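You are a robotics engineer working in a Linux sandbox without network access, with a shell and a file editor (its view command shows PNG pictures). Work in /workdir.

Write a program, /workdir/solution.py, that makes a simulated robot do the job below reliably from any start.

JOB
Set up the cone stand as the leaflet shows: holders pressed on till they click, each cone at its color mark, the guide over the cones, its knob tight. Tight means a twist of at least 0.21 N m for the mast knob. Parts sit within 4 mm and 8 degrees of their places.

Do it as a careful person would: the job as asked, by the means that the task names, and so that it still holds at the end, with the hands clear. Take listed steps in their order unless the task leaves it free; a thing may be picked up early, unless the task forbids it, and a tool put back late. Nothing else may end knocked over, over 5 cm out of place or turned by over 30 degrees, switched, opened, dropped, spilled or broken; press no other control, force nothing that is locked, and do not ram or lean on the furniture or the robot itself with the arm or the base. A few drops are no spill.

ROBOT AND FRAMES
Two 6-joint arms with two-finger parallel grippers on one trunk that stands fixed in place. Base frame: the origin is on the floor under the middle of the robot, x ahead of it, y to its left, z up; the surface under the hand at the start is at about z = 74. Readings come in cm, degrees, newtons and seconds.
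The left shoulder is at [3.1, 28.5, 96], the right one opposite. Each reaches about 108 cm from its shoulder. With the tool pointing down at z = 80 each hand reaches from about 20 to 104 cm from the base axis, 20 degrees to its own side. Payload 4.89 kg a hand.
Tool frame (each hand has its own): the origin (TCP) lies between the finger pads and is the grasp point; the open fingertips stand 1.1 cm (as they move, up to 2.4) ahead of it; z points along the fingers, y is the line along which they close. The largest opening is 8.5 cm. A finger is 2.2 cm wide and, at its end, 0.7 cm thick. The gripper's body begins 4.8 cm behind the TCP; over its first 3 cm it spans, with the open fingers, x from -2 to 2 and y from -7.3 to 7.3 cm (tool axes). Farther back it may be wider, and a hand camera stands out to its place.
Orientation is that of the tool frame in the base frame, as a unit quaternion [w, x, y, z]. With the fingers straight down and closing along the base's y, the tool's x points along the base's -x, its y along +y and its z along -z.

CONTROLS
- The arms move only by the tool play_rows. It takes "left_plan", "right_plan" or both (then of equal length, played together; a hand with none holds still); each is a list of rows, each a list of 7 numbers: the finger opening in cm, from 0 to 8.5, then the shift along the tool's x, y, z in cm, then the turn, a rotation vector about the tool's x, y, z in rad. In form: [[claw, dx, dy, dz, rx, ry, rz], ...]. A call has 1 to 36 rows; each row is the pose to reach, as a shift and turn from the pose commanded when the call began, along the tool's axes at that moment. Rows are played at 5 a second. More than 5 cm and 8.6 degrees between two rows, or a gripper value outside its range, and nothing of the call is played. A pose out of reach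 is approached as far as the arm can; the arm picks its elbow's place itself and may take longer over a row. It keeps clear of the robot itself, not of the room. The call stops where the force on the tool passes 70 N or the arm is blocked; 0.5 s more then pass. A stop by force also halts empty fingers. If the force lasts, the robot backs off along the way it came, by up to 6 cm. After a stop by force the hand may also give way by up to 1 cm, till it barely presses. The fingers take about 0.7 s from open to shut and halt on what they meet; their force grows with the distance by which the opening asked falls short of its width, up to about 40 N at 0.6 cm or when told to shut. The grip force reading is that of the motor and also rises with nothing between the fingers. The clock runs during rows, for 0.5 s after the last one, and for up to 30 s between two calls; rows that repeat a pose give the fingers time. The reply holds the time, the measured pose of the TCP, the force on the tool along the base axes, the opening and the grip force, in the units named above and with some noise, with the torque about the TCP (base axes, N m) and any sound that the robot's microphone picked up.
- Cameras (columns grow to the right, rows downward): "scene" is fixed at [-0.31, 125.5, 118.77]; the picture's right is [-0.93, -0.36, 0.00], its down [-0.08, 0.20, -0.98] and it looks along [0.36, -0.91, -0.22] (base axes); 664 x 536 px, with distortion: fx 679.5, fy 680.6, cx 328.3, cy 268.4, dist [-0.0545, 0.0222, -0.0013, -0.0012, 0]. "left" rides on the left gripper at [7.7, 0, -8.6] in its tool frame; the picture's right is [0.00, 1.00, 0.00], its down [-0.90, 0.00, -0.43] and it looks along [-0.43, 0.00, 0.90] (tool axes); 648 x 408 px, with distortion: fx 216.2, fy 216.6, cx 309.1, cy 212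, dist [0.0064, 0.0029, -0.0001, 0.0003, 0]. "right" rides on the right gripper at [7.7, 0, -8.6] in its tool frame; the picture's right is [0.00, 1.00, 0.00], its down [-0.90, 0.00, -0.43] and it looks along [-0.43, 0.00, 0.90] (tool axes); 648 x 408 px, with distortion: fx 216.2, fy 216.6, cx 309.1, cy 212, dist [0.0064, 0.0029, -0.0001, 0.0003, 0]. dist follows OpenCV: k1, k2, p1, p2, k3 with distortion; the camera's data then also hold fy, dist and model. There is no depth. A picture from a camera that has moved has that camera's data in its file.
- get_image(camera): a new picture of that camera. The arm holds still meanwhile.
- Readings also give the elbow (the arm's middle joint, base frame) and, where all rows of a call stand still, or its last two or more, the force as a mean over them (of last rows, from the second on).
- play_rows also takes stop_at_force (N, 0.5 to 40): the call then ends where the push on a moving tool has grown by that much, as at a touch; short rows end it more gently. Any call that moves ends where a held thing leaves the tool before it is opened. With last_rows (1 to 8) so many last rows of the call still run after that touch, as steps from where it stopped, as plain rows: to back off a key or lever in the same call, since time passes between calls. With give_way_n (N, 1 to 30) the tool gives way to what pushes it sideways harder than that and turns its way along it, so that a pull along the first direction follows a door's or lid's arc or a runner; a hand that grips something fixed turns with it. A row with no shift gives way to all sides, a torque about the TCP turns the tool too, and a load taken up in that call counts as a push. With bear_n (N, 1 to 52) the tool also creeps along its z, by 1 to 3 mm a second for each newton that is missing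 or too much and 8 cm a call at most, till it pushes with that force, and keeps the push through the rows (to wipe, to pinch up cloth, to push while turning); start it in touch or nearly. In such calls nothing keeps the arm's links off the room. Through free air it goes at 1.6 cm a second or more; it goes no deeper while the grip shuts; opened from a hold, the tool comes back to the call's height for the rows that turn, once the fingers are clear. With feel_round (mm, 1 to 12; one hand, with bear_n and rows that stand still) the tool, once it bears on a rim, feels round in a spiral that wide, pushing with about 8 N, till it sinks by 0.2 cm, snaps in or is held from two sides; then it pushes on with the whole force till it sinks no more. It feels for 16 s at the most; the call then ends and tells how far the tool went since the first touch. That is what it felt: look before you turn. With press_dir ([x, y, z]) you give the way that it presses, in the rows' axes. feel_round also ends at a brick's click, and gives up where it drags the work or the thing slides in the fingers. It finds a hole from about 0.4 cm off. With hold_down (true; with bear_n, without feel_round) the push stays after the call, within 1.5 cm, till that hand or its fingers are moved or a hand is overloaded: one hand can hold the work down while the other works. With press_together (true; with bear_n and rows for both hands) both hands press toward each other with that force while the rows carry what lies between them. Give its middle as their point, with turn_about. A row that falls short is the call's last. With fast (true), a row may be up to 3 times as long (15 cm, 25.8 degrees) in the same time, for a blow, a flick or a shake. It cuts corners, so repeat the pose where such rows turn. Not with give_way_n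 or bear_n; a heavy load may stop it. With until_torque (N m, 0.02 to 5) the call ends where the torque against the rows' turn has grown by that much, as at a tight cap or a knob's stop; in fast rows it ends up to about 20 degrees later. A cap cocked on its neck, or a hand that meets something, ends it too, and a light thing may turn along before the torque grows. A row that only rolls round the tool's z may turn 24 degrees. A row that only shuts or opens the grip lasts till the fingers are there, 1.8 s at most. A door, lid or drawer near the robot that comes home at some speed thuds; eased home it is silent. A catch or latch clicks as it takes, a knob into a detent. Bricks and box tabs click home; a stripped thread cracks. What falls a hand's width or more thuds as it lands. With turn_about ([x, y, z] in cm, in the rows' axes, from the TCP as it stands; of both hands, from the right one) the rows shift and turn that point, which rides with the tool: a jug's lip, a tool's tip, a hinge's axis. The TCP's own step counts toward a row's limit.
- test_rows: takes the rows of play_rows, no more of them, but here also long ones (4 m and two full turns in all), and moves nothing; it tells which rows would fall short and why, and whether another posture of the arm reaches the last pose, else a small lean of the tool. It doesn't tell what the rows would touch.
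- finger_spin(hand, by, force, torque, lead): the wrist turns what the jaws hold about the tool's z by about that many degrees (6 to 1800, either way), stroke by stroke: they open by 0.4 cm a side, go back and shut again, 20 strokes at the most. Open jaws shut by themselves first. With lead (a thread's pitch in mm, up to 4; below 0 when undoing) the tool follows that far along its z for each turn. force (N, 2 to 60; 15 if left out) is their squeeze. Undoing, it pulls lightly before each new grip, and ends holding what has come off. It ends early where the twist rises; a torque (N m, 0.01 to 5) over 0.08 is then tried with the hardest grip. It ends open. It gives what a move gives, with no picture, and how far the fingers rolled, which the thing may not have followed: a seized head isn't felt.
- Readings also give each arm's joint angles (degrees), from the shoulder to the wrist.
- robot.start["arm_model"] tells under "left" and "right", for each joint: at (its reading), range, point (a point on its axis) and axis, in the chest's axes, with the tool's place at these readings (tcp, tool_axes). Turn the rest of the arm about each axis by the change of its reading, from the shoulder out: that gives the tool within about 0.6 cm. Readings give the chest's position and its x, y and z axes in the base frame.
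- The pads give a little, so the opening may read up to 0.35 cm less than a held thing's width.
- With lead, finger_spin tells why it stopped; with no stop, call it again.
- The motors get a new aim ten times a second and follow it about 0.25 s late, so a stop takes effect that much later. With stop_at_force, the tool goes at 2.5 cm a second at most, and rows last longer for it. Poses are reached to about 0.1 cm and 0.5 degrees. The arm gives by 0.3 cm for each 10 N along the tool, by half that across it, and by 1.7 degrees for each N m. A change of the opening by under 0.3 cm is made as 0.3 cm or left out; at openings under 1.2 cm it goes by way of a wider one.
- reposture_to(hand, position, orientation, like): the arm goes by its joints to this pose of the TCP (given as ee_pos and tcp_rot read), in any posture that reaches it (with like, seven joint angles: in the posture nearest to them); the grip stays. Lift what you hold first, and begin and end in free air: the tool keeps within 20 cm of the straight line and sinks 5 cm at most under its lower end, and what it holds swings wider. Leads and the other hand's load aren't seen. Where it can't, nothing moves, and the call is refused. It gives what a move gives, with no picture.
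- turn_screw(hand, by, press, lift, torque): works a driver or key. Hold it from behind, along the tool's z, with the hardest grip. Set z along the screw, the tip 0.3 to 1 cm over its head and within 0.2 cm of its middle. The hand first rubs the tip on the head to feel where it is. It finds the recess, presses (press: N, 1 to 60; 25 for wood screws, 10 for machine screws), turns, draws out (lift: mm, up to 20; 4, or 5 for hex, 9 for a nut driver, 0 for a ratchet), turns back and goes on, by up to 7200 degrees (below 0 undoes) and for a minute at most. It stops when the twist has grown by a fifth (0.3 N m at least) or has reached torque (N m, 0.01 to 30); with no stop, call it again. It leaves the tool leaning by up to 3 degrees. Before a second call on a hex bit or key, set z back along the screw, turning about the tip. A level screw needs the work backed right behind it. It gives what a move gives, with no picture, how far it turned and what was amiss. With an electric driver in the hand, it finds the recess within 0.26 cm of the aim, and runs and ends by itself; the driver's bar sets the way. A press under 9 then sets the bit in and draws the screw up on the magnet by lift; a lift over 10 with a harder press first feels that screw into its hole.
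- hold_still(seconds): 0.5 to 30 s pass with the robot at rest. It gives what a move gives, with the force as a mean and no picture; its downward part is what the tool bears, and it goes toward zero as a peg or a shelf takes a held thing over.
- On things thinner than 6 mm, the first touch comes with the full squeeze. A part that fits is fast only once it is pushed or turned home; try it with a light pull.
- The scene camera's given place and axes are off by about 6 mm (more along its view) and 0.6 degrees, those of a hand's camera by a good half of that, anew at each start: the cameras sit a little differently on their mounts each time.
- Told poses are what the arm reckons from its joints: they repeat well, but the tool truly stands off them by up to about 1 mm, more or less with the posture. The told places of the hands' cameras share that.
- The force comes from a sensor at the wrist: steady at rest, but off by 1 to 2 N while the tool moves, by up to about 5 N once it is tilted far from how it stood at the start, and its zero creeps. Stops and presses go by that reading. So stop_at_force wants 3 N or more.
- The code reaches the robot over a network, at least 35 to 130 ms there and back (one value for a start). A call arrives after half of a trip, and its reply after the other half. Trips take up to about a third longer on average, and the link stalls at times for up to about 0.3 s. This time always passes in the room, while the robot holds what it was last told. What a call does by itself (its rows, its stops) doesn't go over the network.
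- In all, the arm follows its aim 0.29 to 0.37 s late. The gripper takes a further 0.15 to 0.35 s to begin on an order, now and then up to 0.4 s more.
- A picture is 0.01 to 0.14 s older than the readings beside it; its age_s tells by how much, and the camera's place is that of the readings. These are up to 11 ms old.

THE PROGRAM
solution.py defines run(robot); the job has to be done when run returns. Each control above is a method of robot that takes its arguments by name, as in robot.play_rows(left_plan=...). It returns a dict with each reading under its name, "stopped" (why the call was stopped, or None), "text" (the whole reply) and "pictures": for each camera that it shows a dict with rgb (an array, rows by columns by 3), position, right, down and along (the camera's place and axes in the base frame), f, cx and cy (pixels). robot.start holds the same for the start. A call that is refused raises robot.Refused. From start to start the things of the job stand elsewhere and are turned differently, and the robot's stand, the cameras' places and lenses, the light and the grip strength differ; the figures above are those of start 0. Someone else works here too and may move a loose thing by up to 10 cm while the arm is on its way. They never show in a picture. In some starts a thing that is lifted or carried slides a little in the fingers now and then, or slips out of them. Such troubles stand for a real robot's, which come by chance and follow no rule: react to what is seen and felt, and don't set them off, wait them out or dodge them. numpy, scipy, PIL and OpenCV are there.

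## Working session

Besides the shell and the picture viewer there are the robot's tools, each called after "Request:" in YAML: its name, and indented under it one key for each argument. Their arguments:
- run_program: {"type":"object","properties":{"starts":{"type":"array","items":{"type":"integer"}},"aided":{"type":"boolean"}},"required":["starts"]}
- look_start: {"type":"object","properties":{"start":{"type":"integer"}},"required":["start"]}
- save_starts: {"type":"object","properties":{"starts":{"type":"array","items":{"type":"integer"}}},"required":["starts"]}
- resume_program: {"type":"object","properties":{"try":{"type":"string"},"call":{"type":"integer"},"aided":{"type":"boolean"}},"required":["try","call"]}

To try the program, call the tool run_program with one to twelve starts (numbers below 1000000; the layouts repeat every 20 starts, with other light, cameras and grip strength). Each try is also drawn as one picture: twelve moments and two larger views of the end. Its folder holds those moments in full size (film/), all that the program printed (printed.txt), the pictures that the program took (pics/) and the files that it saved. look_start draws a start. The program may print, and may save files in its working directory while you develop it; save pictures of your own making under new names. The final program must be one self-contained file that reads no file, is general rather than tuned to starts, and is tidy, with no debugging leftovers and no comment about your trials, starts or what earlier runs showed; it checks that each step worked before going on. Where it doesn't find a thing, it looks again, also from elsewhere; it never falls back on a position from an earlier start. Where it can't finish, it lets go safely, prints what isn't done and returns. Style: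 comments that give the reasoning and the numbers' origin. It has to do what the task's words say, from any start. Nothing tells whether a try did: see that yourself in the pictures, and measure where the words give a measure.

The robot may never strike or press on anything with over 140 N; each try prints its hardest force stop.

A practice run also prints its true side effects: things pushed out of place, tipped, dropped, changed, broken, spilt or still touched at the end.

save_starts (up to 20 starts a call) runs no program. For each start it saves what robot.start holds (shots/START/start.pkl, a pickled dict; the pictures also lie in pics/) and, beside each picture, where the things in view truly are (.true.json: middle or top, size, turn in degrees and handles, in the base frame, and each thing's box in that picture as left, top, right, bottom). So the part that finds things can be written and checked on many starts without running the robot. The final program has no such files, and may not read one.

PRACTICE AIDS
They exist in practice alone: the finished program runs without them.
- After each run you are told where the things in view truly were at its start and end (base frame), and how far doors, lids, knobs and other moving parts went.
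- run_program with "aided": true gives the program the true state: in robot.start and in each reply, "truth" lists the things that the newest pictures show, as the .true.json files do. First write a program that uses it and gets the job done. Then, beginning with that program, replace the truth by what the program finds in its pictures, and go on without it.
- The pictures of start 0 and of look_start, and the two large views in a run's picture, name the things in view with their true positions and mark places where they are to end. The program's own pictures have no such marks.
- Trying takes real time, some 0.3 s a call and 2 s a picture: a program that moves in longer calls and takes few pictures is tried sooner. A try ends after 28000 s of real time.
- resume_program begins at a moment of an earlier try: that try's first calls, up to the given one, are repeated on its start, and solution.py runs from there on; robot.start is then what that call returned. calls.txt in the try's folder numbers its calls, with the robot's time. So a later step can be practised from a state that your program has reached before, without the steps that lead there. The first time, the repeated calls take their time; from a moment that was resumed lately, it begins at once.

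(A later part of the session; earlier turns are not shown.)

View /tmp/lasthand0.png

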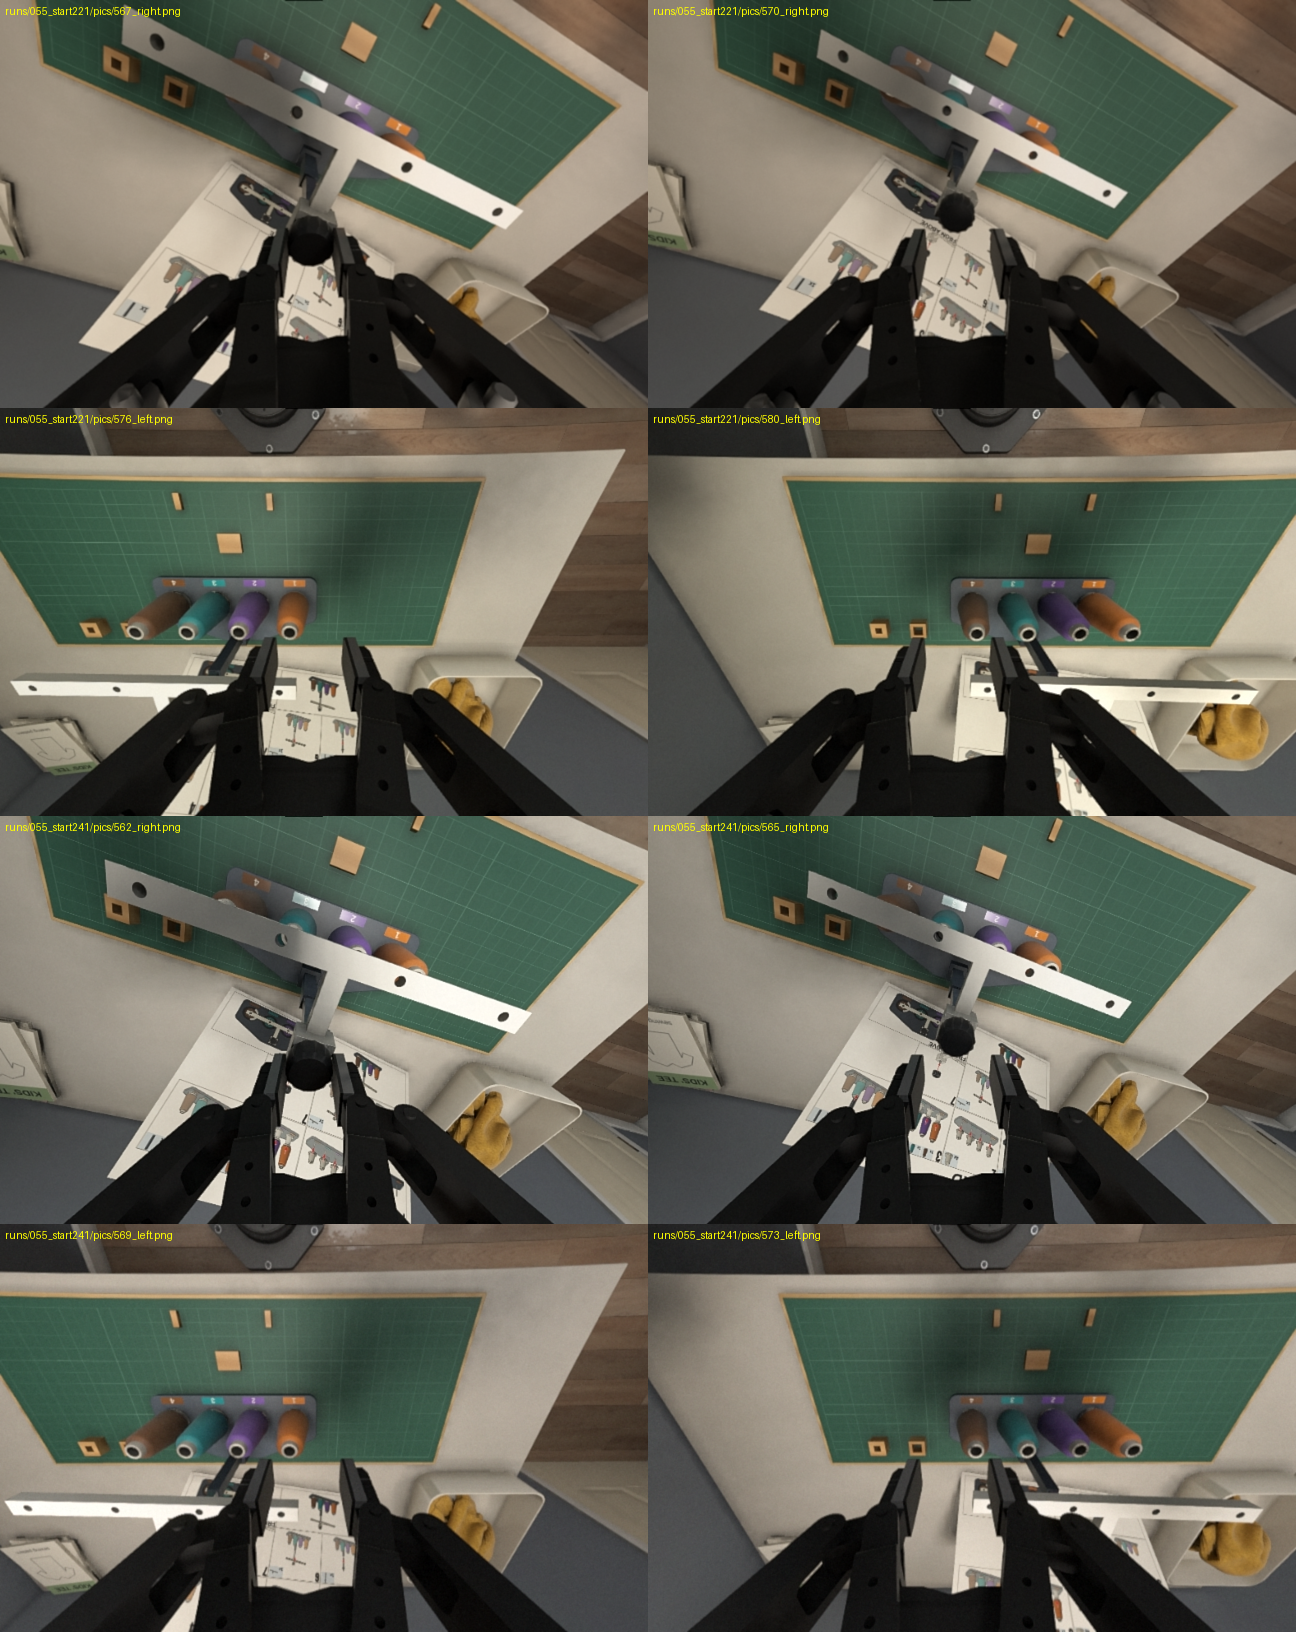

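View /tmp/lasthand1.png

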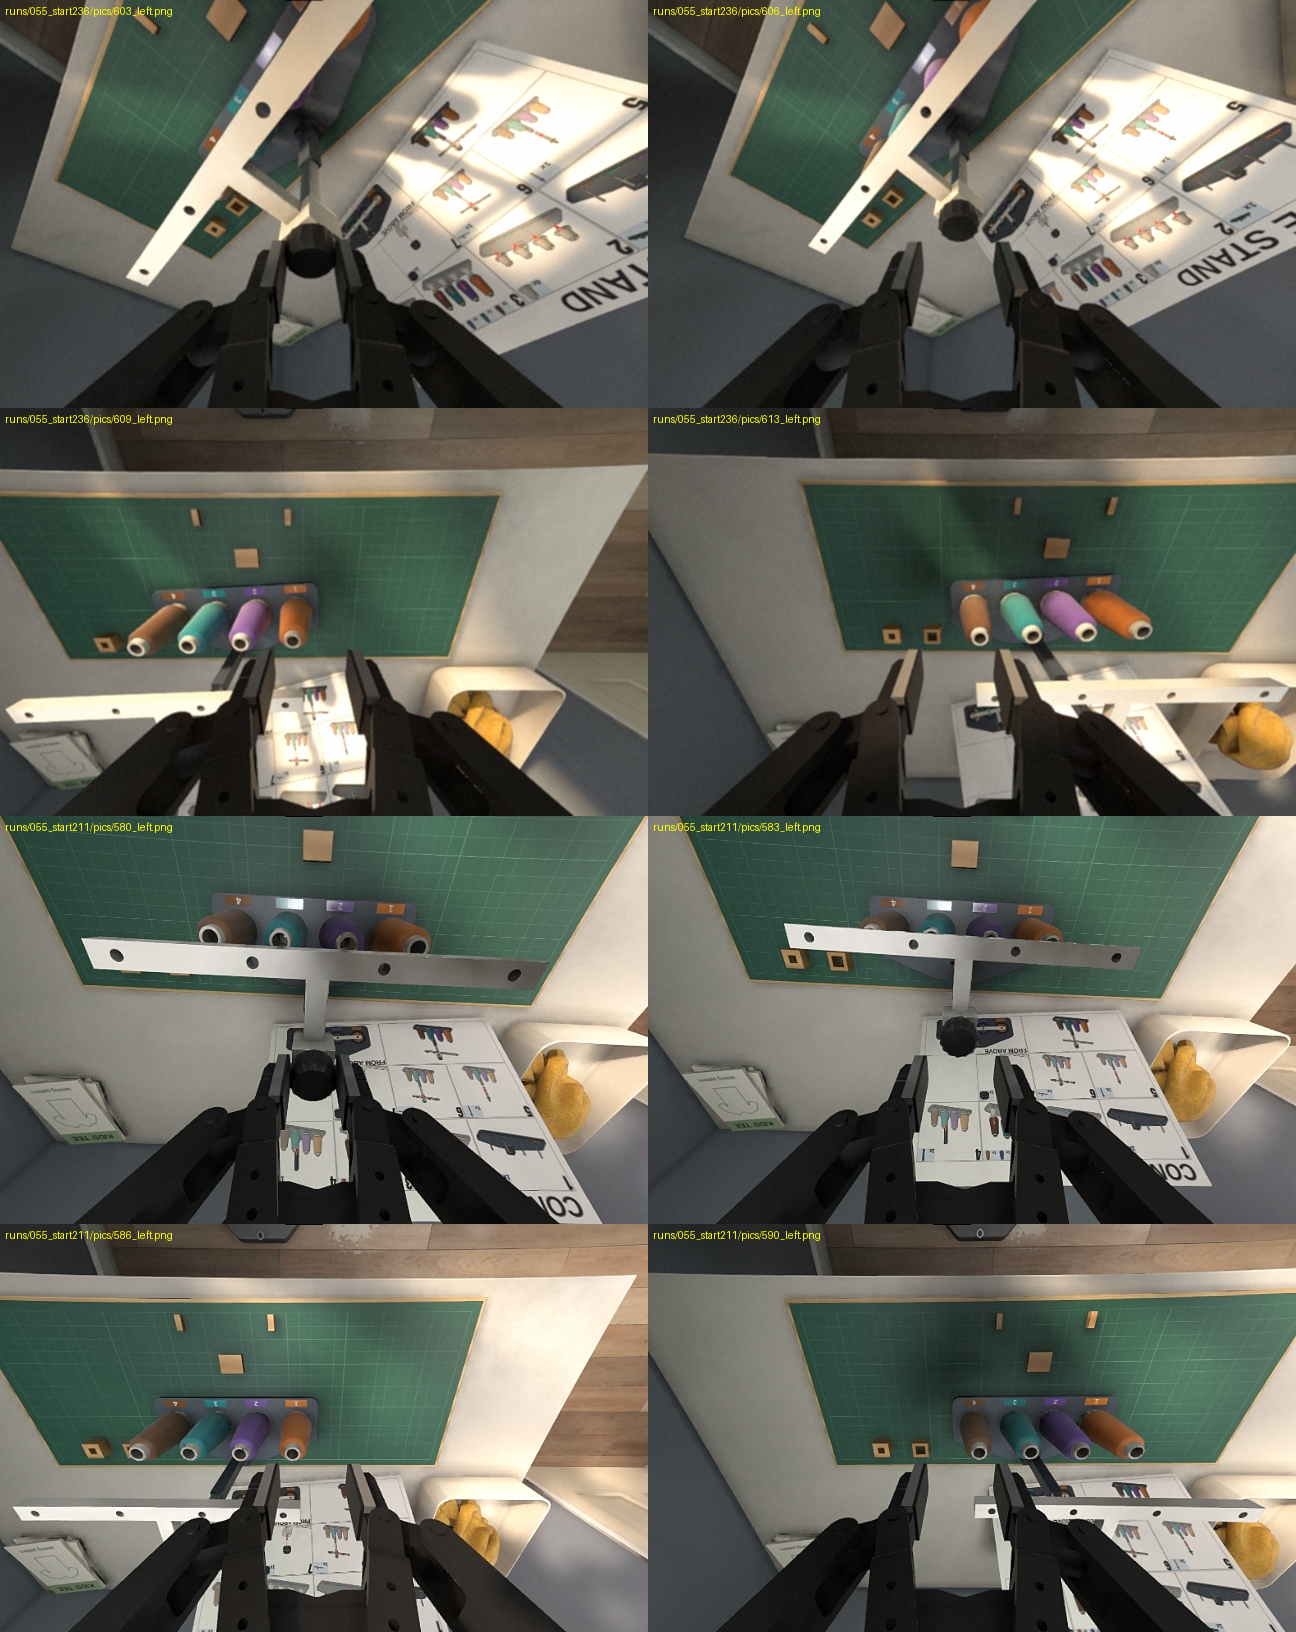

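```bash
cd /workdir; ls runs | sed 's/.*_start//' | sort -n | uniq | tr '\n' ' '; echo; ls shots 2>/dev/null | sort -n | tr '\n' ' '; echo; sed -n 1905,2110p solution.py
```

```text
0 1 2 3 4 5 6 7 8 9 10 11 12 13 14 15 16 17 18 19 21 22 23 24 25 26 27 28 29 30 31 32 33 34 35 36 37 38 39 40 41 42 43 44 45 46 47 48 49 50 51 52 53 54 55 56 57 58 59 60 61 62 63 64 65 68 70 71 73 100 101 102 103 104 105 106 107 108 109 110 111 112 113 114 115 116 117 118 119 121 126 127 130 138 141 143 152 158 200 201 202 203 204 205 206 207 208 209 210 211 212 213 216 218 221 226 227 236 238 241 246 258 
0 1 2 3 4 5 6 7 8 9 10 11 12 13 14 15 16 17 18 19 101 106 107 116 118 121 126 127 138 141 158 201 206 207 216 218 
            rows = int(7 + 5 * max(part.pose.p[2] - seat.p[2], 0))   # a second more for each cm left
            hand.press(force, [hand.pose] * rows)
            left = part.pose.p[2] - seat.p[2]
            if left < -1.5:
                raise Trouble("it went past its seat")
            if hand.clicked if kind is HOLDER else left < 0.25 and hand.force[2] - free[2] > force / 2:
                return
        if left < kind.mouth - 1:   # it is let go where it sticks, as pulling it would lift what it sticks on
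            part.lose()
        raise (Impasse if kind is HOLDER and part.lost else Trouble)(f"the {kind.name} doesn't go home")

    def tighten(self, hand, knob, guide):
        """Screws the knob down in strokes about its own axis, in small steps once the twist rises."""
        seat = self.seat_pose(knob, guide, HUB_TOP * Z)
        axis = Pose(knob.pose.p, seat.R)
        grip = axis.inv() @ hand.pose

        def tool(a):
            return axis @ Pose(R=turn(Z, a)) @ grip

        def swung():
            return (axis.inv() @ hand.pose @ grip.inv()).yaw

        def swing_to(goal, step=8.0, **options):
            """While it grips, the tool sinks by 0.2 a turn, twice the pitch: that keeps a light push on the thread."""
            start, height = swung(), (hand.pose.p - tool(0).p) @ axis.up if hand.opening == 0 else 0
            arc = np.linspace(start, goal, int(np.ceil(abs(goal - start) / step)) + 1)[1:]
            lead = 0.2 / 360 if hand.opening == 0 else 0
            hand.play([tool(a).shifted(axis.up * (height + lead * (a - start))) for a in (*arc, goal)], **options)
            return start - swung()

        def twist():
            return (hand.torque + np.cross(hand.pose.p - axis.p, hand.force) / 100) @ axis.up

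        def free(half):
            tools = [tool(a) for a in np.linspace(-half, half, 9)]
            return hand.reaches(*tools) and self.scene.clearance(hand, tools, KNOB.width + 1, knob)[0] > 1

        half = next((half for half in (80, 60) if free(half)), 45)
        # For the later grips the fingertips stay 0.7 over the hub: lower, they would rub on its corners.
        heights = [0.7 - KNOB.tips, 0.95 - KNOB.tips]
        zero, turned, wary, firm, anew = twist(), 0, 0, 0, False
        # The thread runs with 0.03 N m for 6.3 turns; then the twist grows by 0.012 N m a degree.
        # The aim is 0.33, safely over the 0.21 that counts as tight. A weak grip may slip on the flutes
        # before that, so 20 degrees at over 0.26 do as well.
        for moves in itertools.count():
            if turned > 10 * 360 or moves > 400:
                knob.lose()
                raise Impasse("the knob doesn't get tight")
            if anew or swung() < 4 - half:
                hand.jaws(KNOB.width + 1)
                axis = axis.shifted(axis.up * ((seat.p - axis.p) @ axis.up + heights[0]))
                swing_to(half, 20, fast=True)
                zero, anew = twist(), False
                hand.jaws(0)
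                if abs(hand.width - KNOB.width) > 0.5:
                    knob.lose()
                    raise Trouble("it has come off the rod")
            turned += swing_to(swung() - 4) if wary else swing_to(-half, until_torque=0.1)
            wary = 8 if hand.stopped or twist() - zero > 0.1 else max(wary - 1, 0)
            firm += twist() - zero > 0.26
            if twist() - zero > 0.33 or firm == 5:
                if turned > 6.1 * 360 or len(heights) == 1:
                    break
                heights, firm, anew = heights[1:], 0, True   # too early: a higher grip tells whether it was the hub
        # The twist has dragged the guide to the end of its play; the knob, being tight, takes it back.
        swing_to(swung() + 6, 2)
        for _ in range(5):
            seen = self.measure(guide, [hand.look()])
            askew = wrap(guide.pose.yaw - self.scene.one(BASE).pose.yaw) if seen else -3 * (twist() - zero > -0.02)
            if abs(askew) < 1.5 or twist() - zero < -0.1:   # more twist than that could begin to undo it
                break
            swing_to(swung() - np.clip(askew, -5, 5), 2)

    def mount(self, part, target, seat):
        """Takes a loose part to its seat, a point in the target's frame, and looks whether it stays there."""
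        hand = self.fetch(part, self.seat_pose(part, target, seat))
        free = self.join(hand, part, target, seat)
        if part.kind is KNOB:
            self.tighten(hand, part, target)
        else:
            self.press_home(hand, part, self.seat_pose(part, target, seat), free)
        hand.relax(free)
        part.seat = Pose(seat)   # whichever way round a square part went in, it looks the same
        part.put(target.pose @ part.seat, target)
        self.let_go(hand, part)
        if not self.in_place(hand, part) and part.kind not in (HOLDER, KNOB):   # these two were felt to be fast
            part.lose()
            raise Trouble("it isn't seen in its place")

    def look_on_seat(self, part, target, seat):
        """A part that was lost close over its seat may have dropped onto it, or be stuck on its way there."""
        scene, kind, pose = self.scene, part.kind, self.seat_pose(part, target, seat)
        _, _, views = self.look_round(pose.p)
        guesses = (pose.shifted(Z * height) for height in np.arange(0, kind.mouth + 1))
        score, seen = best(scene.refine(kind, guess, views) for guess in guesses)
        if score > GOOD:
            part.put(seen)
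            seated = scene.check_ends(part, views) and np.linalg.norm(seen.p - pose.p) < 0.35
            if seated and kind not in (HOLDER, KNOB):   # these two still have to be made fast
                part.put(part.pose, target)
        if not part.mounted:
            part.seat = None

    def missing(self):
        """Looks over the stand; returns the parts that should sit loosely on it and aren't seen there."""
        scene, base = self.scene, self.scene.one(BASE)
        hand = self.nearest_hand(base.middle)
        parts = [part for kind in (GUIDE, ROD, MAST, CONE) for part in scene.all(kind) if part.mounted]
        if not parts:
            return []
        for _ in range(2):
            if base.lost:
                self.restock(base.middle, [BASE])
            views = [self.look_from(hand, base.pose @ (-8, y, STAND_TOP + 3)) for y in (14, -14)]
            if (self.measure(base, views) or 0) > FAIR:
                there = []
                for part in parts:
                    if part not in there and ((self.measure(part, views) or 0) > GOOD or self.in_place(hand, part)):
                        there += part.stack()   # what it rests on may be hidden, but has to be there too
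                return [part for part in parts if part not in there]
            base.lose()
        raise Trouble("the stand isn't where it was")

    def recover(self, part, target, seat):
        """After trouble with a part: frees the hands and finds out where everything is now."""
        self.free_hands()
        if part.lost and flat(part.pose.p - self.seat_pose(part, target, seat).p) < 7:
            part.seat = Pose(seat)
        for other in self.missing():
            other.lose()
        if part.lost and part.seat and target in self.scene.known():
            self.look_on_seat(part, target, seat)
        base = self.scene.one(BASE)
        self.restock((base if base.lost else part).middle)

    def todo(self):
        """(kind, target, seat in the target's frame) for the leaflet's steps that aren't done, in its order."""
        scene = self.scene
        base, mast, rod, guide = map(scene.one, (BASE, MAST, ROD, GUIDE))
        # Holders come from the right and cones from the left: far places first, so none is carried over another.
        holders = sorted((part for part in scene.all(HOLDER) if part.mounted), key=lambda part: part.seat.p[1])
        steps = [(HOLDER, base, (0, y, PLATE_TOP)) for y in PIN_Y]
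        steps += [(CONE, holder, (0, 0, FLANGE_TOP)) for holder in holders]
        steps += [(MAST, base, (SOCKET_X, 0, PLATE_TOP)), (ROD, mast, (0, 0, MAST_TOP - MAST_BORE)),
                  (GUIDE, rod, (0, 0, COLLAR_TOP)), (KNOB, guide, (0, 0, HUB_TOP))]
        done = [(part.kind, part.carrier, tuple(part.seat.p)) for part in scene.parts if part.mounted]
        return [step for step in steps if step not in done]

    def choose(self, kind):
        """The loose part for the next step: the nearest, or the cone that the best pairing of colours puts there."""
        parts = self.scene.loose(kind)
        if kind is not CONE:
            return min(parts, key=lambda part: flat(part.middle - self.scene.one(BASE).middle))
        marks = [self.marks[PIN_Y.index(holder.seat.p[1])] for kind, holder, _ in self.todo() if kind is CONE]

        def likeness(order):   # orange and brown have much the same hue, but orange is twice as vivid
            return sum(cone.colour @ colour for cone, colour in zip(order, marks))
        return max(itertools.permutations(parts), key=likeness)[0]

    def assemble(self):
        """Does the first step that isn't done, till none is left."""
        step, troubles = None, []
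        while self.todo():
            try:
                if step:
                    self.recover(*step)
                kind, target, seat = self.todo()[0]
                step = self.choose(kind), target, np.array(seat, float)
                self.mount(*step)
                step = None
            except Trouble as trouble:
                part = step[0]
                print(f"Trouble with the {part.kind.name}: {trouble}.")
                troubles.append(part)
                if troubles.count(part) == ATTEMPTS:
                    raise Impasse(f"the {part.kind.name} couldn't be fitted") from trouble

    def retire(self):
        """Lets go of everything and takes the hands away; straight up, where no way to their corners is known."""
        if self.scene:
            with suppress(Trouble):
                self.free_hands()
            for hand in self.hands:
                try:
                    self.park(hand)
                except Trouble:
                    hand.feel(12 * Z, 10)


def run(robot):
    job, unseen = Job(robot), []
    try:
        job.survey()
        job.assemble()
        unseen = job.missing()
    except (Trouble, Impasse) as trouble:
        print(f"Stopping: {trouble}.")
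    left = [part for part in job.scene.parts[1:] if part in unseen or not part.mounted] if job.scene else None
    job.retire()
    if left == []:
        print("The stand is set up.")
    else:
        print("Not in place:", ", ".join(part.kind.name for part in left) if left else "everything")
```

Request:
run_program:
  starts: [220,222,223,224,225,228,229,214,215,217,219,261]

```text
start 220: the program ran to its end; ended at 889 s after 532 calls; force stops 0; side effects: none; picture: runs/056_start220/film.png
truly, at the start (base frame, cm): cone stand base middle [62.6, 6.7, 78.7], turned -90.0 degrees; thread cone middle [59.7, 44.8, 80.6], turned 145.0 degrees; thread cone middle [50.7, 28.5, 80.6], turned 177.0 degrees; thread cone middle [60.8, 30.3, 80.6], turned 144.0 degrees; thread cone middle [47.8, 43.5, 80.6], turned 114.0 degrees; lower mast middle [66.7, -15.3, 81.9], turned -90.0 degrees; mast rod middle [66.8, -23.3, 82.7], turned -90.0 degrees; thread guide middle [47.0, 6.6, 77.0], turned -90.0 degrees; cone holder middle [46.5, -26.8, 77.1], turned 90.0 degrees; cone holder middle [42.8, -34.9, 77.1], turned 17.0 degrees; cone holder middle [56.5, -16.0, 77.1], turned 45.0 degrees; cone holder middle [59.7, -30.9, 77.1], turned 136.0 degrees; mast knob middle [48.7, -11.9, 75.8], turned 90.0 degrees; cone stand board middle [56.0, 6.6, 75.6], turned -90.0 degrees; cone stand leaflet middle [86.6, 5.5, 87.3], turned -85.0 degrees
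truly, at the end (base frame, cm): cone stand base middle [62.6, 6.7, 78.7], turned -90.0 degrees; thread cone middle [60.7, 18.0, 82.7], turned 100.0 degrees; thread cone middle [60.7, 10.3, 82.7], turned 132.0 degrees; thread cone middle [60.8, 2.9, 82.7], turned 100.0 degrees; thread cone middle [60.9, -4.5, 82.7], turned 115.0 degrees; lower mast middle [67.0, 6.7, 83.5], turned -90.0 degrees; mast rod middle [66.6, 6.7, 95.3], turned -90.0 degrees; thread guide middle [63.4, 6.8, 100.7], turned -91.0 degrees; cone holder middle [60.7, 10.4, 78.7], turned 60.0 degrees; cone holder middle [60.8, -4.5, 78.7], turned -13.0 degrees; cone holder middle [60.6, 18.0, 78.7], turned 44.0 degrees; cone holder middle [60.8, 2.9, 78.7], turned 107.0 degrees; mast knob middle [66.2, 6.7, 102.8], turned 85.0 degrees
The stand is set up.

start 222: the program ran to its end; ended at 956 s after 585 calls; force stops 0; side effects: none; picture: runs/056_start222/film.png
truly, at the start (base frame, cm): cone stand base middle [72.9, 13.0, 78.7], turned -89.0 degrees; thread cone middle [72.2, 43.7, 80.6], turned -43.0 degrees; thread cone middle [58.7, 33.1, 80.6], turned -48.0 degrees; thread cone middle [70.2, 34.6, 80.6], turned 17.0 degrees; thread cone middle [59.9, 51.8, 80.6], turned -132.0 degrees; lower mast middle [77.2, -8.9, 81.9], turned -89.0 degrees; mast rod middle [77.3, -16.9, 82.7], turned -89.0 degrees; thread guide middle [57.4, 12.7, 77.0], turned -89.0 degrees; cone holder middle [57.7, -19.5, 77.1], turned -154.0 degrees; cone holder middle [52.6, -28.7, 77.1], turned -128.0 degrees; cone holder middle [68.7, -11.7, 77.1], turned 49.0 degrees; cone holder middle [71.2, -25.0, 77.1], turned -154.0 degrees; mast knob middle [58.8, -8.2, 75.8], turned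 -177.0 degrees; cone stand board middle [66.4, 12.9, 75.6], turned -89.0 degrees
truly, at the end (base frame, cm): cone stand base middle [72.9, 13.0, 78.7], turned -89.0 degrees; thread cone middle [70.9, 24.2, 82.7], turned -88.0 degrees; thread cone middle [71.0, 16.7, 82.7], turned -93.0 degrees; thread cone middle [71.1, 9.2, 82.7], turned -14.0 degrees; thread cone middle [71.2, 1.8, 82.7], turned -132.0 degrees; lower mast middle [77.3, 13.0, 83.5], turned -89.0 degrees; mast rod middle [76.9, 13.0, 95.3], turned -89.0 degrees; thread guide middle [73.8, 13.0, 100.7], turned -90.0 degrees; cone holder middle [71.0, 16.7, 78.7], turned 178.0 degrees; cone holder middle [71.2, 1.7, 78.7], turned -159.0 degrees; cone holder middle [70.9, 24.2, 78.7], turned 48.0 degrees; cone holder middle [71.1, 9.2, 78.7], turned -139.0 degrees; mast knob middle [76.6, 13.0, 102.8], turned 165.0 degrees
Trouble with the guide: its place is out of reach.
The stand is set up.

start 223: the program ran to its end; ended at 881 s after 522 calls; force stops 0; side effects: none; picture: runs/056_start223/film.png
truly, at the start (base frame, cm): cone stand base middle [67.8, -2.5, 78.7], turned -90.0 degrees; thread cone middle [65.3, 37.7, 80.6], turned -118.0 degrees; thread cone middle [48.4, 20.8, 80.6], turned -25.0 degrees; thread cone middle [66.1, 22.5, 80.6], turned -7.0 degrees; thread cone middle [53.7, 34.1, 80.6], turned 58.0 degrees; lower mast middle [71.9, -24.4, 81.9], turned -90.0 degrees; mast rod middle [72.0, -32.4, 82.7], turned -90.0 degrees; thread guide middle [52.3, -2.5, 77.0], turned -90.0 degrees; cone holder middle [45.5, -27.7, 77.1], turned -64.0 degrees; cone holder middle [46.1, -42.7, 77.1], turned 74.0 degrees; cone holder middle [59.7,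 -27.3, 77.1], turned 14.0 degrees; cone holder middle [58.3, -40.4, 77.1], turned 14.0 degrees; mast knob middle [47.3, -19.2, 75.8], turned -160.0 degrees; cone stand board middle [61.3, -2.5, 75.6], turned -90.0 degrees
truly, at the end (base frame, cm): cone stand base middle [67.8, -2.5, 78.7], turned -90.0 degrees; thread cone middle [66.0, 8.8, 82.7], turned -163.0 degrees; thread cone middle [66.1, 1.3, 82.7], turned -70.0 degrees; thread cone middle [66.1, -6.2, 82.7], turned -52.0 degrees; thread cone middle [66.0, -13.7, 82.7], turned 58.0 degrees; lower mast middle [72.3, -2.4, 83.5], turned -90.0 degrees; mast rod middle [71.9, -2.4, 95.3], turned -90.0 degrees; thread guide middle [68.7, -2.4, 100.7], turned -91.0 degrees; cone holder middle [66.0, 1.3, 78.7], turned -95.0 degrees; cone holder middle [66.0, -13.7, 78.7], turned 43.0 degrees; cone holder middle [65.9, 8.8, 78.7], turned 14.0 degrees; cone holder middle [66.0, -6.2, 78.7], turned 43.0 degrees; mast knob middle [71.5, -2.4, 102.8], turned -173.0 degrees
The stand is set up.

start 224: the program ran to its end; ended at 874 s after 523 calls; force stops 0; side effects: none; picture: runs/056_start224/film.png
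truly, at the start (base frame, cm): cone stand base middle [57.7, 10.3, 78.7], turned -90.0 degrees; thread cone middle [55.8, 51.4, 80.6], turned 18.0 degrees; thread cone middle [45.7, 29.7, 80.6], turned -100.0 degrees; thread cone middle [55.1, 32.6, 80.6], turned -152.0 degrees; thread cone middle [42.1, 41.0, 80.6], turned -151.0 degrees; lower mast middle [61.8, -11.7, 81.9], turned -90.0 degrees; mast rod middle [61.9, -19.7, 82.7], turned -90.0 degrees; thread guide middle [42.2, 10.2, 77.0], turned -90.0 degrees; cone holder middle [36.2, -18.3, 77.1], turned -63.0 degrees; cone holder middle [35.8, -26.3, 77.1], turned -41.0 degrees; cone holder middle [52.9, -9.9, 77.1], turned -41.0 degrees; cone holder middle [54.7, -24.7, 77.1], turned 8.0 degrees; mast knob middle [35.6, -7.2, 75.8], turned 54.0 degrees; cone stand leaflet middle [84.4, 15.3, 87.3], turned -95.0 degrees; cone stand board middle [51.2, 10.2, 75.6], turned -90.0 degrees; yellow t-shirt middle [85.9, 61.5, 77.6], its own corners (two of the hem, then the upper outer ends) [[85.5, 69.4, 74.5], [86.3, 62.2, 74.5], [76.1, 56.6, 74.5], [93.6, 67.0, 74.5]], the middle of its top edge [83.6, 53.1, 74.9], 21% lying open
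truly, at the end (base frame, cm): cone stand base middle [57.8, 10.3, 78.7], turned -90.0 degrees; thread cone middle [55.8, 21.5, 82.7], turned -27.0 degrees; thread cone middle [56.0, 14.1, 82.7], turned -145.0 degrees; thread cone middle [55.9, 6.6, 82.7], turned 162.0 degrees; thread cone middle [56.0, -1.0, 82.7], turned -151.0 degrees; lower mast middle [62.2, 10.3, 83.5], turned -90.0 degrees; mast rod middle [61.8, 10.3, 95.3], turned -90.0 degrees; thread guide middle [58.7, 10.3, 100.7], turned -90.0 degrees; cone holder middle [55.9, 14.1, 78.7], turned -19.0 degrees; cone holder middle [56.0, -1.0, 78.7], turned -67.0 degrees; cone holder middle [55.8, 21.6, 78.7], turned -39.0 degrees; cone holder middle [55.9, 6.6, 78.7], turned -26.0 degrees; mast knob middle [61.4, 10.3, 102.8], turned 39.0 degrees
The stand is set up.

start 225: the program ran to its end; ended at 942 s after 581 calls; force stops 0; side effects: none; picture: runs/056_start225/film.png
truly, at the start (base frame, cm): cone stand base middle [62.8, 12.6, 78.7], turned -91.0 degrees; thread cone middle [65.3, 47.7, 80.6], turned 165.0 degrees; thread cone middle [44.6, 38.2, 80.6], turned 170.0 degrees; thread cone middle [59.6, 35.7, 80.6], turned -171.0 degrees; thread cone middle [55.3, 44.7, 80.6], turned -77.0 degrees; lower mast middle [66.3, -9.4, 81.9], turned -91.0 degrees; mast rod middle [66.2, -17.4, 82.7], turned -91.0 degrees; thread guide middle [47.2, 12.9, 77.0], turned -91.0 degrees; cone holder middle [41.6, -13.8, 77.1], turned -92.0 degrees; cone holder middle [47.9, -23.8, 77.1], turned 7.0 degrees; cone holder middle [50.8, -10.6, 77.1], turned -155.0 degrees; cone holder middle [58.6, -21.0, 77.1], turned 20.0 degrees; mast knob middle [43.2, -5.6, 75.8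], turned 180.0 degrees; cone stand board middle [56.2, 12.8, 75.6], turned -91.0 degrees; cone stand leaflet middle [90.3, 14.9, 87.3], turned -90.0 degrees
truly, at the end (base frame, cm): cone stand base middle [62.8, 12.6, 78.7], turned -91.0 degrees; thread cone middle [61.1, 23.9, 82.7], turned -165.0 degrees; thread cone middle [61.0, 16.4, 82.7], turned -146.0 degrees; thread cone middle [60.9, 8.9, 82.7], turned -141.0 degrees; thread cone middle [60.7, 1.4, 82.7], turned -77.0 degrees; lower mast middle [67.2, 12.6, 83.5], turned -91.0 degrees; mast rod middle [66.8, 12.6, 95.3], turned -91.0 degrees; thread guide middle [63.7, 12.6, 100.7], turned -92.0 degrees; cone holder middle [61.0, 16.4, 78.7], turned -62.0 degrees; cone holder middle [60.7, 1.5, 78.7], turned 36.0 degrees; cone holder middle [61.1, 23.9, 78.7], turned -154.0 degrees; cone holder middle [60.9, 8.9, 78.7], turned 50.0 degrees; mast knob middle [66.5, 12.6, 102.8], turned 163.0 degrees
Trouble with the guide: its place is out of reach.
The stand is set up.

start 228: the program ran to its end; ended at 877 s after 522 calls; force stops 0; side effects: none; picture: runs/056_start228/film.png
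truly, at the start (base frame, cm): cone stand base middle [63.4, 3.7, 78.7], turned -91.0 degrees; thread cone middle [63.3, 41.6, 80.6], turned 68.0 degrees; thread cone middle [50.9, 30.0, 80.6], turned -94.0 degrees; thread cone middle [59.1, 29.8, 80.6], turned -86.0 degrees; thread cone middle [49.0, 40.2, 80.6], turned 114.0 degrees; lower mast middle [67.1, -18.4, 81.9], turned -91.0 degrees; mast rod middle [67.0, -26.4, 82.7], turned -91.0 degrees; thread guide middle [47.8, 3.9, 77.0], turned -91.0 degrees; cone holder middle [43.8, -22.6, 77.1], turned -1.0 degrees; cone holder middle [46.4, -31.6, 77.1], turned 89.0 degrees; cone holder middle [60.5, -21.4, 77.1], turned -74.0 degrees; cone holder middle [63.2, -33.5, 77.1], turned -133.0 degrees; mast knob middle [49.0, -16.5, 75.8], turned 40.0 degrees; cone stand board middle [56.8, 3.8, 75.6], turned -91.0 degrees; cone stand leaflet middle [90.4, -1.4, 87.3], turned -94.0 degrees
truly, at the end (base frame, cm): cone stand base middle [63.4, 3.7, 78.7], turned -91.0 degrees; thread cone middle [61.7, 15.0, 82.7], turned 114.0 degrees; thread cone middle [61.6, 7.5, 82.7], turned -64.0 degrees; thread cone middle [61.6, -0.1, 82.7], turned -55.0 degrees; thread cone middle [61.5, -7.5, 82.7], turned 114.0 degrees; lower mast middle [67.8, 3.6, 83.5], turned -91.0 degrees; mast rod middle [67.4, 3.6, 95.3], turned -91.0 degrees; thread guide middle [64.3, 3.7, 100.7], turned -92.0 degrees; cone holder middle [61.6, 7.5, 78.7], turned -16.0 degrees; cone holder middle [61.4, -7.6, 78.7], turned 134.0 degrees; cone holder middle [61.7, 14.9, 78.7], turned -73.0 degrees; cone holder middle [61.5, -0.1, 78.7], turned -134.0 degrees; mast knob middle [67.1, 3.6, 102.8], turned 26.0 degrees
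The stand is set up.

start 229: the program ran to its end; ended at 828 s after 517 calls; force stops 0; side effects: none; picture: runs/056_start229/film.png
truly, at the start (base frame, cm): cone stand base middle [72.5, -1.6, 78.7], turned -91.0 degrees; thread cone middle [75.5, 30.2, 80.6], turned 176.0 degrees; thread cone middle [52.3, 21.4, 80.6], turned -43.0 degrees; thread cone middle [73.6, 18.7, 80.6], turned 91.0 degrees; thread cone middle [64.6, 36.7, 80.6], turned -81.0 degrees; lower mast middle [76.0, -23.6, 81.9], turned -91.0 degrees; mast rod middle [75.9, -31.6, 82.7], turned -91.0 degrees; thread guide middle [56.9, -1.3, 77.0], turned -91.0 degrees; cone holder middle [55.5, -28.3, 77.1], turned 89.0 degrees; cone holder middle [52.4, -36.0, 77.1], turned 168.0 degrees; cone holder middle [62.0, -33.4, 77.1], turned -102.0 degrees; cone holder middle [72.8, -42.5, 77.1], turned 23.0 degrees; mast knob middle [60.3, -22.0, 75.8], turned 16.0 degrees; cone stand board middle [65.9, -1.4, 75.6], turned -91.0 degrees; cone stand leaflet middle [98.8, -15.4, 87.3], turned -89.0 degrees
truly, at the end (base frame, cm): cone stand base middle [72.5, -1.6, 78.7], turned -91.0 degrees; thread cone middle [70.8, 9.8, 82.7], turned -138.0 degrees; thread cone middle [70.8, 2.3, 82.7], turned 3.0 degrees; thread cone middle [70.7, -5.3, 82.7], turned 136.0 degrees; thread cone middle [70.6, -12.8, 82.7], turned -80.0 degrees; lower mast middle [76.9, -1.6, 83.5], turned -91.0 degrees; mast rod middle [76.5, -1.6, 95.3], turned -91.0 degrees; thread guide middle [73.4, -1.6, 100.7], turned -91.0 degrees; cone holder middle [70.9, 9.7, 78.7], turned 89.0 degrees; cone holder middle [70.6, -5.3, 78.7], turned -161.0 degrees; cone holder middle [70.8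, 2.2, 78.7], turned -73.0 degrees; cone holder middle [70.6, -12.8, 78.7], turned 55.0 degrees; mast knob middle [76.2, -1.6, 102.8], turned -1.0 degrees
The stand is set up.

start 214: the program ran to its end; ended at 820 s after 507 calls; force stops 0; side effects: none; picture: runs/056_start214/film.png
truly, at the start (base frame, cm): cone stand base middle [62.8, -6.5, 78.7], turned -90.0 degrees; thread cone middle [63.8, 27.5, 80.6], turned 15.0 degrees; thread cone middle [43.7, 21.7, 80.6], turned 28.0 degrees; thread cone middle [59.2, 16.5, 80.6], turned -170.0 degrees; thread cone middle [54.4, 25.6, 80.6], turned -68.0 degrees; lower mast middle [66.9, -28.5, 81.9], turned -90.0 degrees; mast rod middle [66.9, -36.5, 82.7], turned -90.0 degrees; thread guide middle [47.3, -6.5, 77.0], turned -90.0 degrees; cone holder middle [42.0, -33.5, 77.1], turned 97.0 degrees; cone holder middle [43.3, -44.6, 77.1], turned -32.0 degrees; cone holder middle [53.5, -35.4, 77.1], turned 118.0 degrees; cone holder middle [62.7, -44.0, 77.1], turned -35.0 degrees; mast knob middle [41.7, -26.5, 75.8], turned 174.0 degrees; cone stand board middle [56.3, -6.5, 75.6], turned -90.0 degrees; cone stand leaflet middle [86.2, -11.9, 87.3], turned -87.0 degrees
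truly, at the end (base frame, cm): cone stand base middle [62.8, -6.5, 78.7], turned -90.0 degrees; thread cone middle [60.9, 4.8, 82.7], turned -30.0 degrees; thread cone middle [61.0, -2.7, 82.7], turned -16.0 degrees; thread cone middle [61.1, -10.2, 82.7], turned 145.0 degrees; thread cone middle [61.1, -17.6, 82.7], turned -68.0 degrees; lower mast middle [67.3, -6.4, 83.5], turned -90.0 degrees; mast rod middle [66.9, -6.4, 95.3], turned -90.0 degrees; thread guide middle [63.7, -6.4, 100.7], turned -90.0 degrees; cone holder middle [61.0, -2.7, 78.7], turned 71.0 degrees; cone holder middle [61.1, -17.7, 78.7], turned -65.0 degrees; cone holder middle [61.0, 4.8, 78.7], turned 117.0 degrees; cone holder middle [61.0, -10.2, 78.7], turned -79.0 degrees; mast knob middle [66.5, -6.4, 102.8], turned 158.0 degrees
The stand is set up.

start 215: the program ran to its end; ended at 1071 s after 592 calls; force stops 0; side effects: none; picture: runs/056_start215/film.png
truly, at the start (base frame, cm): cone stand base middle [78.1, 6.0, 78.7], turned -90.0 degrees; thread cone middle [77.6, 46.5, 80.6], turned 52.0 degrees; thread cone middle [60.7, 30.4, 80.6], turned -168.0 degrees; thread cone middle [72.9, 28.1, 80.6], turned -176.0 degrees; thread cone middle [65.1, 46.9, 80.6], turned 71.0 degrees; lower mast middle [82.0, -16.0, 81.9], turned -90.0 degrees; mast rod middle [82.0, -24.0, 82.7], turned -90.0 degrees; thread guide middle [62.5, 6.0, 77.0], turned -90.0 degrees; cone holder middle [66.4, -20.8, 77.1], turned 72.0 degrees; cone holder middle [59.2, -34.8, 77.1], turned -101.0 degrees; cone holder middle [75.2, -21.6, 77.1], turned -152.0 degrees; cone holder middle [75.6, -31.5, 77.1], turned -50.0 degrees; mast knob middle [69.4, -13.0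, 75.8], turned -19.0 degrees; cone stand board middle [71.5, 6.0, 75.6], turned -90.0 degrees
truly, at the end (base frame, cm): cone stand base middle [78.0, 6.5, 78.7], turned -91.0 degrees; thread cone middle [76.5, 17.8, 82.7], turned 22.0 degrees; thread cone middle [76.3, 10.4, 82.7], turned 161.0 degrees; thread cone middle [76.3, 2.8, 82.7], turned -131.0 degrees; thread cone middle [76.1, -4.7, 82.7], turned 75.0 degrees; lower mast middle [82.5, 6.5, 83.5], turned -91.0 degrees; mast rod middle [82.1, 6.5, 95.3], turned -91.0 degrees; thread guide middle [79.0, 6.5, 100.7], turned -91.0 degrees; cone holder middle [76.2, 10.3, 78.7], turned 135.0 degrees; cone holder middle [76.1, -4.7, 78.7], turned -76.0 degrees; cone holder middle [76.4, 17.8, 78.7], turned -121.0 degrees; cone holder middle [76.1, 2.9, 78.7], turned -20.0 degrees; mast knob middle [81.7, 6.5, 102.8], turned -47.0 degrees
Trouble with the holder: it has swung in the fingers.
Trouble with the cone: stopped in row 7 (left hand): the held thing left the tool.
The stand is set up.

start 217: the program ran to its end; ended at 861 s after 533 calls; force stops 0; side effects: none; picture: runs/056_start217/film.png
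truly, at the start (base frame, cm): cone stand base middle [68.4, 11.0, 78.7], turned -90.0 degrees; thread cone middle [70.4, 48.8, 80.6], turned 25.0 degrees; thread cone middle [50.9, 34.7, 80.6], turned -105.0 degrees; thread cone middle [69.6, 37.9, 80.6], turned -59.0 degrees; thread cone middle [54.3, 48.0, 80.6], turned -76.0 degrees; lower mast middle [72.5, -11.0, 81.9], turned -90.0 degrees; mast rod middle [72.5, -19.0, 82.7], turned -90.0 degrees; thread guide middle [52.8, 10.9, 77.0], turned -90.0 degrees; cone holder middle [48.9, -15.3, 77.1], turned -11.0 degrees; cone holder middle [47.4, -30.2, 77.1], turned 177.0 degrees; cone holder middle [62.6, -12.8, 77.1], turned -167.0 degrees; cone holder middle [64.4, -29.5, 77.1], turned 178.0 degrees; mast knob middle [54.4, -7.6, 75.8], turned 90.0 degrees; cone stand board middle [61.8, 11.0, 75.6], turned -90.0 degrees
truly, at the end (base frame, cm): cone stand base middle [68.4, 11.0, 78.7], turned -90.0 degrees; thread cone middle [66.5, 22.2, 82.7], turned 55.0 degrees; thread cone middle [66.6, 14.7, 82.7], turned -150.0 degrees; thread cone middle [66.6, 7.2, 82.7], turned -29.0 degrees; thread cone middle [66.6, -0.3, 82.7], turned -76.0 degrees; lower mast middle [72.8, 11.0, 83.5], turned -90.0 degrees; mast rod middle [72.4, 11.0, 95.3], turned -90.0 degrees; thread guide middle [69.3, 11.0, 100.7], turned -91.0 degrees; cone holder middle [66.5, 14.7, 78.7], turned -40.0 degrees; cone holder middle [66.6, -0.2, 78.7], turned 149.0 degrees; cone holder middle [66.5, 22.2, 78.7], turned -167.0 degrees; cone holder middle [66.5, 7.3, 78.7], turned 149.0 degrees; mast knob middle [72.1, 11.0, 102.8], turned 75.0 degrees
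The stand is set up.

start 219: the program ran to its end; ended at 868 s after 499 calls; force stops 0; side effects: none; picture: runs/056_start219/film.png
truly, at the start (base frame, cm): cone stand base middle [77.6, -0.4, 78.7], turned -90.0 degrees; thread cone middle [76.9, 39.7, 80.6], turned 163.0 degrees; thread cone middle [61.9, 17.8, 80.6], turned -149.0 degrees; thread cone middle [76.8, 20.4, 80.6], turned -17.0 degrees; thread cone middle [68.8, 29.6, 80.6], turned -4.0 degrees; lower mast middle [81.6, -22.4, 81.9], turned -90.0 degrees; mast rod middle [81.6, -30.4, 82.7], turned -90.0 degrees; thread guide middle [62.1, -0.4, 77.0], turned -90.0 degrees; cone holder middle [58.0, -25.8, 77.1], turned -31.0 degrees; cone holder middle [65.1, -41.5, 77.1], turned -151.0 degrees; cone holder middle [70.6, -27.4, 77.1], turned 90.0 degrees; cone holder middle [78.1, -37.6, 77.1], turned 161.0 degrees; mast knob middle [69.0, -20.8, 75.8], turned 42.0 degrees; cone stand board middle [71.1, -0.4, 75.6], turned -90.0 degrees
truly, at the end (base frame, cm): cone stand base middle [77.6, -0.4, 78.7], turned -90.0 degrees; thread cone middle [75.9, 11.0, 82.7], turned -166.0 degrees; thread cone middle [75.9, 3.5, 82.7], turned -104.0 degrees; thread cone middle [75.9, -4.0, 82.7], turned 29.0 degrees; thread cone middle [75.9, -11.5, 82.7], turned -4.0 degrees; lower mast middle [82.0, -0.4, 83.5], turned -90.0 degrees; mast rod middle [81.7, -0.4, 95.3], turned -90.0 degrees; thread guide middle [78.5, -0.4, 100.7], turned -91.0 degrees; cone holder middle [75.8, 3.4, 78.7], turned -64.0 degrees; cone holder middle [75.8, -11.6, 78.7], turned -115.0 degrees; cone holder middle [75.8, 10.9, 78.7], turned 90.0 degrees; cone holder middle [75.8, -4.1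, 78.7], turned 88.0 degrees; mast knob middle [81.3, -0.4, 102.8], turned 44.0 degrees
The stand is set up.

start 261: the program ran to its end; ended at 934 s after 551 calls; force stops 0; side effects: none; picture: runs/056_start261/film.png
truly, at the start (base frame, cm): cone stand base middle [62.9, 1.8, 78.7], turned -90.0 degrees; thread cone middle [60.2, 36.8, 80.6], turned 167.0 degrees; thread cone middle [41.6, 25.7, 80.6], turned 29.0 degrees; thread cone middle [62.2, 24.1, 80.6], turned 98.0 degrees; thread cone middle [47.8, 38.5, 80.6], turned 151.0 degrees; lower mast middle [66.7, -20.2, 81.9], turned -90.0 degrees; mast rod middle [66.6, -28.2, 82.7], turned -90.0 degrees; thread guide middle [47.3, 2.0, 77.0], turned -90.0 degrees; cone holder middle [42.0, -26.4, 77.1], turned -31.0 degrees; cone holder middle [41.4, -35.0, 77.1], turned -106.0 degrees; cone holder middle [54.1, -29.0, 77.1], turned -93.0 degrees; cone holder middle [61.9, -41.1, 76.9], turned -57.0 degrees; mast knob middle [41.9, -19.7, 75.8], turned -33.0 degrees; cone stand board middle [56.3, 1.9, 75.6], turned -90.0 degrees; cone stand leaflet middle [87.7, 7.7, 87.3], turned -101.0 degrees
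truly, at the end (base frame, cm): cone stand base middle [62.9, 1.8, 78.7], turned -90.0 degrees; thread cone middle [61.1, 13.1, 82.7], turned -149.0 degrees; thread cone middle [61.2, 5.5, 82.7], turned 74.0 degrees; thread cone middle [61.1, -1.9, 82.7], turned 143.0 degrees; thread cone middle [61.0, -9.4, 82.7], turned 151.0 degrees; lower mast middle [67.3, 1.8, 83.5], turned -90.0 degrees; mast rod middle [66.9, 1.7, 95.3], turned -90.0 degrees; thread guide middle [63.8, 1.8, 100.7], turned -91.0 degrees; cone holder middle [61.0, 5.5, 78.7], turned -4.0 degrees; cone holder middle [61.0, -1.9, 78.7], turned -77.0 degrees; cone holder middle [61.2, 13.1, 78.7], turned -93.0 degrees; cone holder middle [60.9, -9.4, 78.7], turned -28.0 degrees; mast knob middle [66.6, 1.7, 102.8], turned -51.0 degrees
The stand is set up.
```

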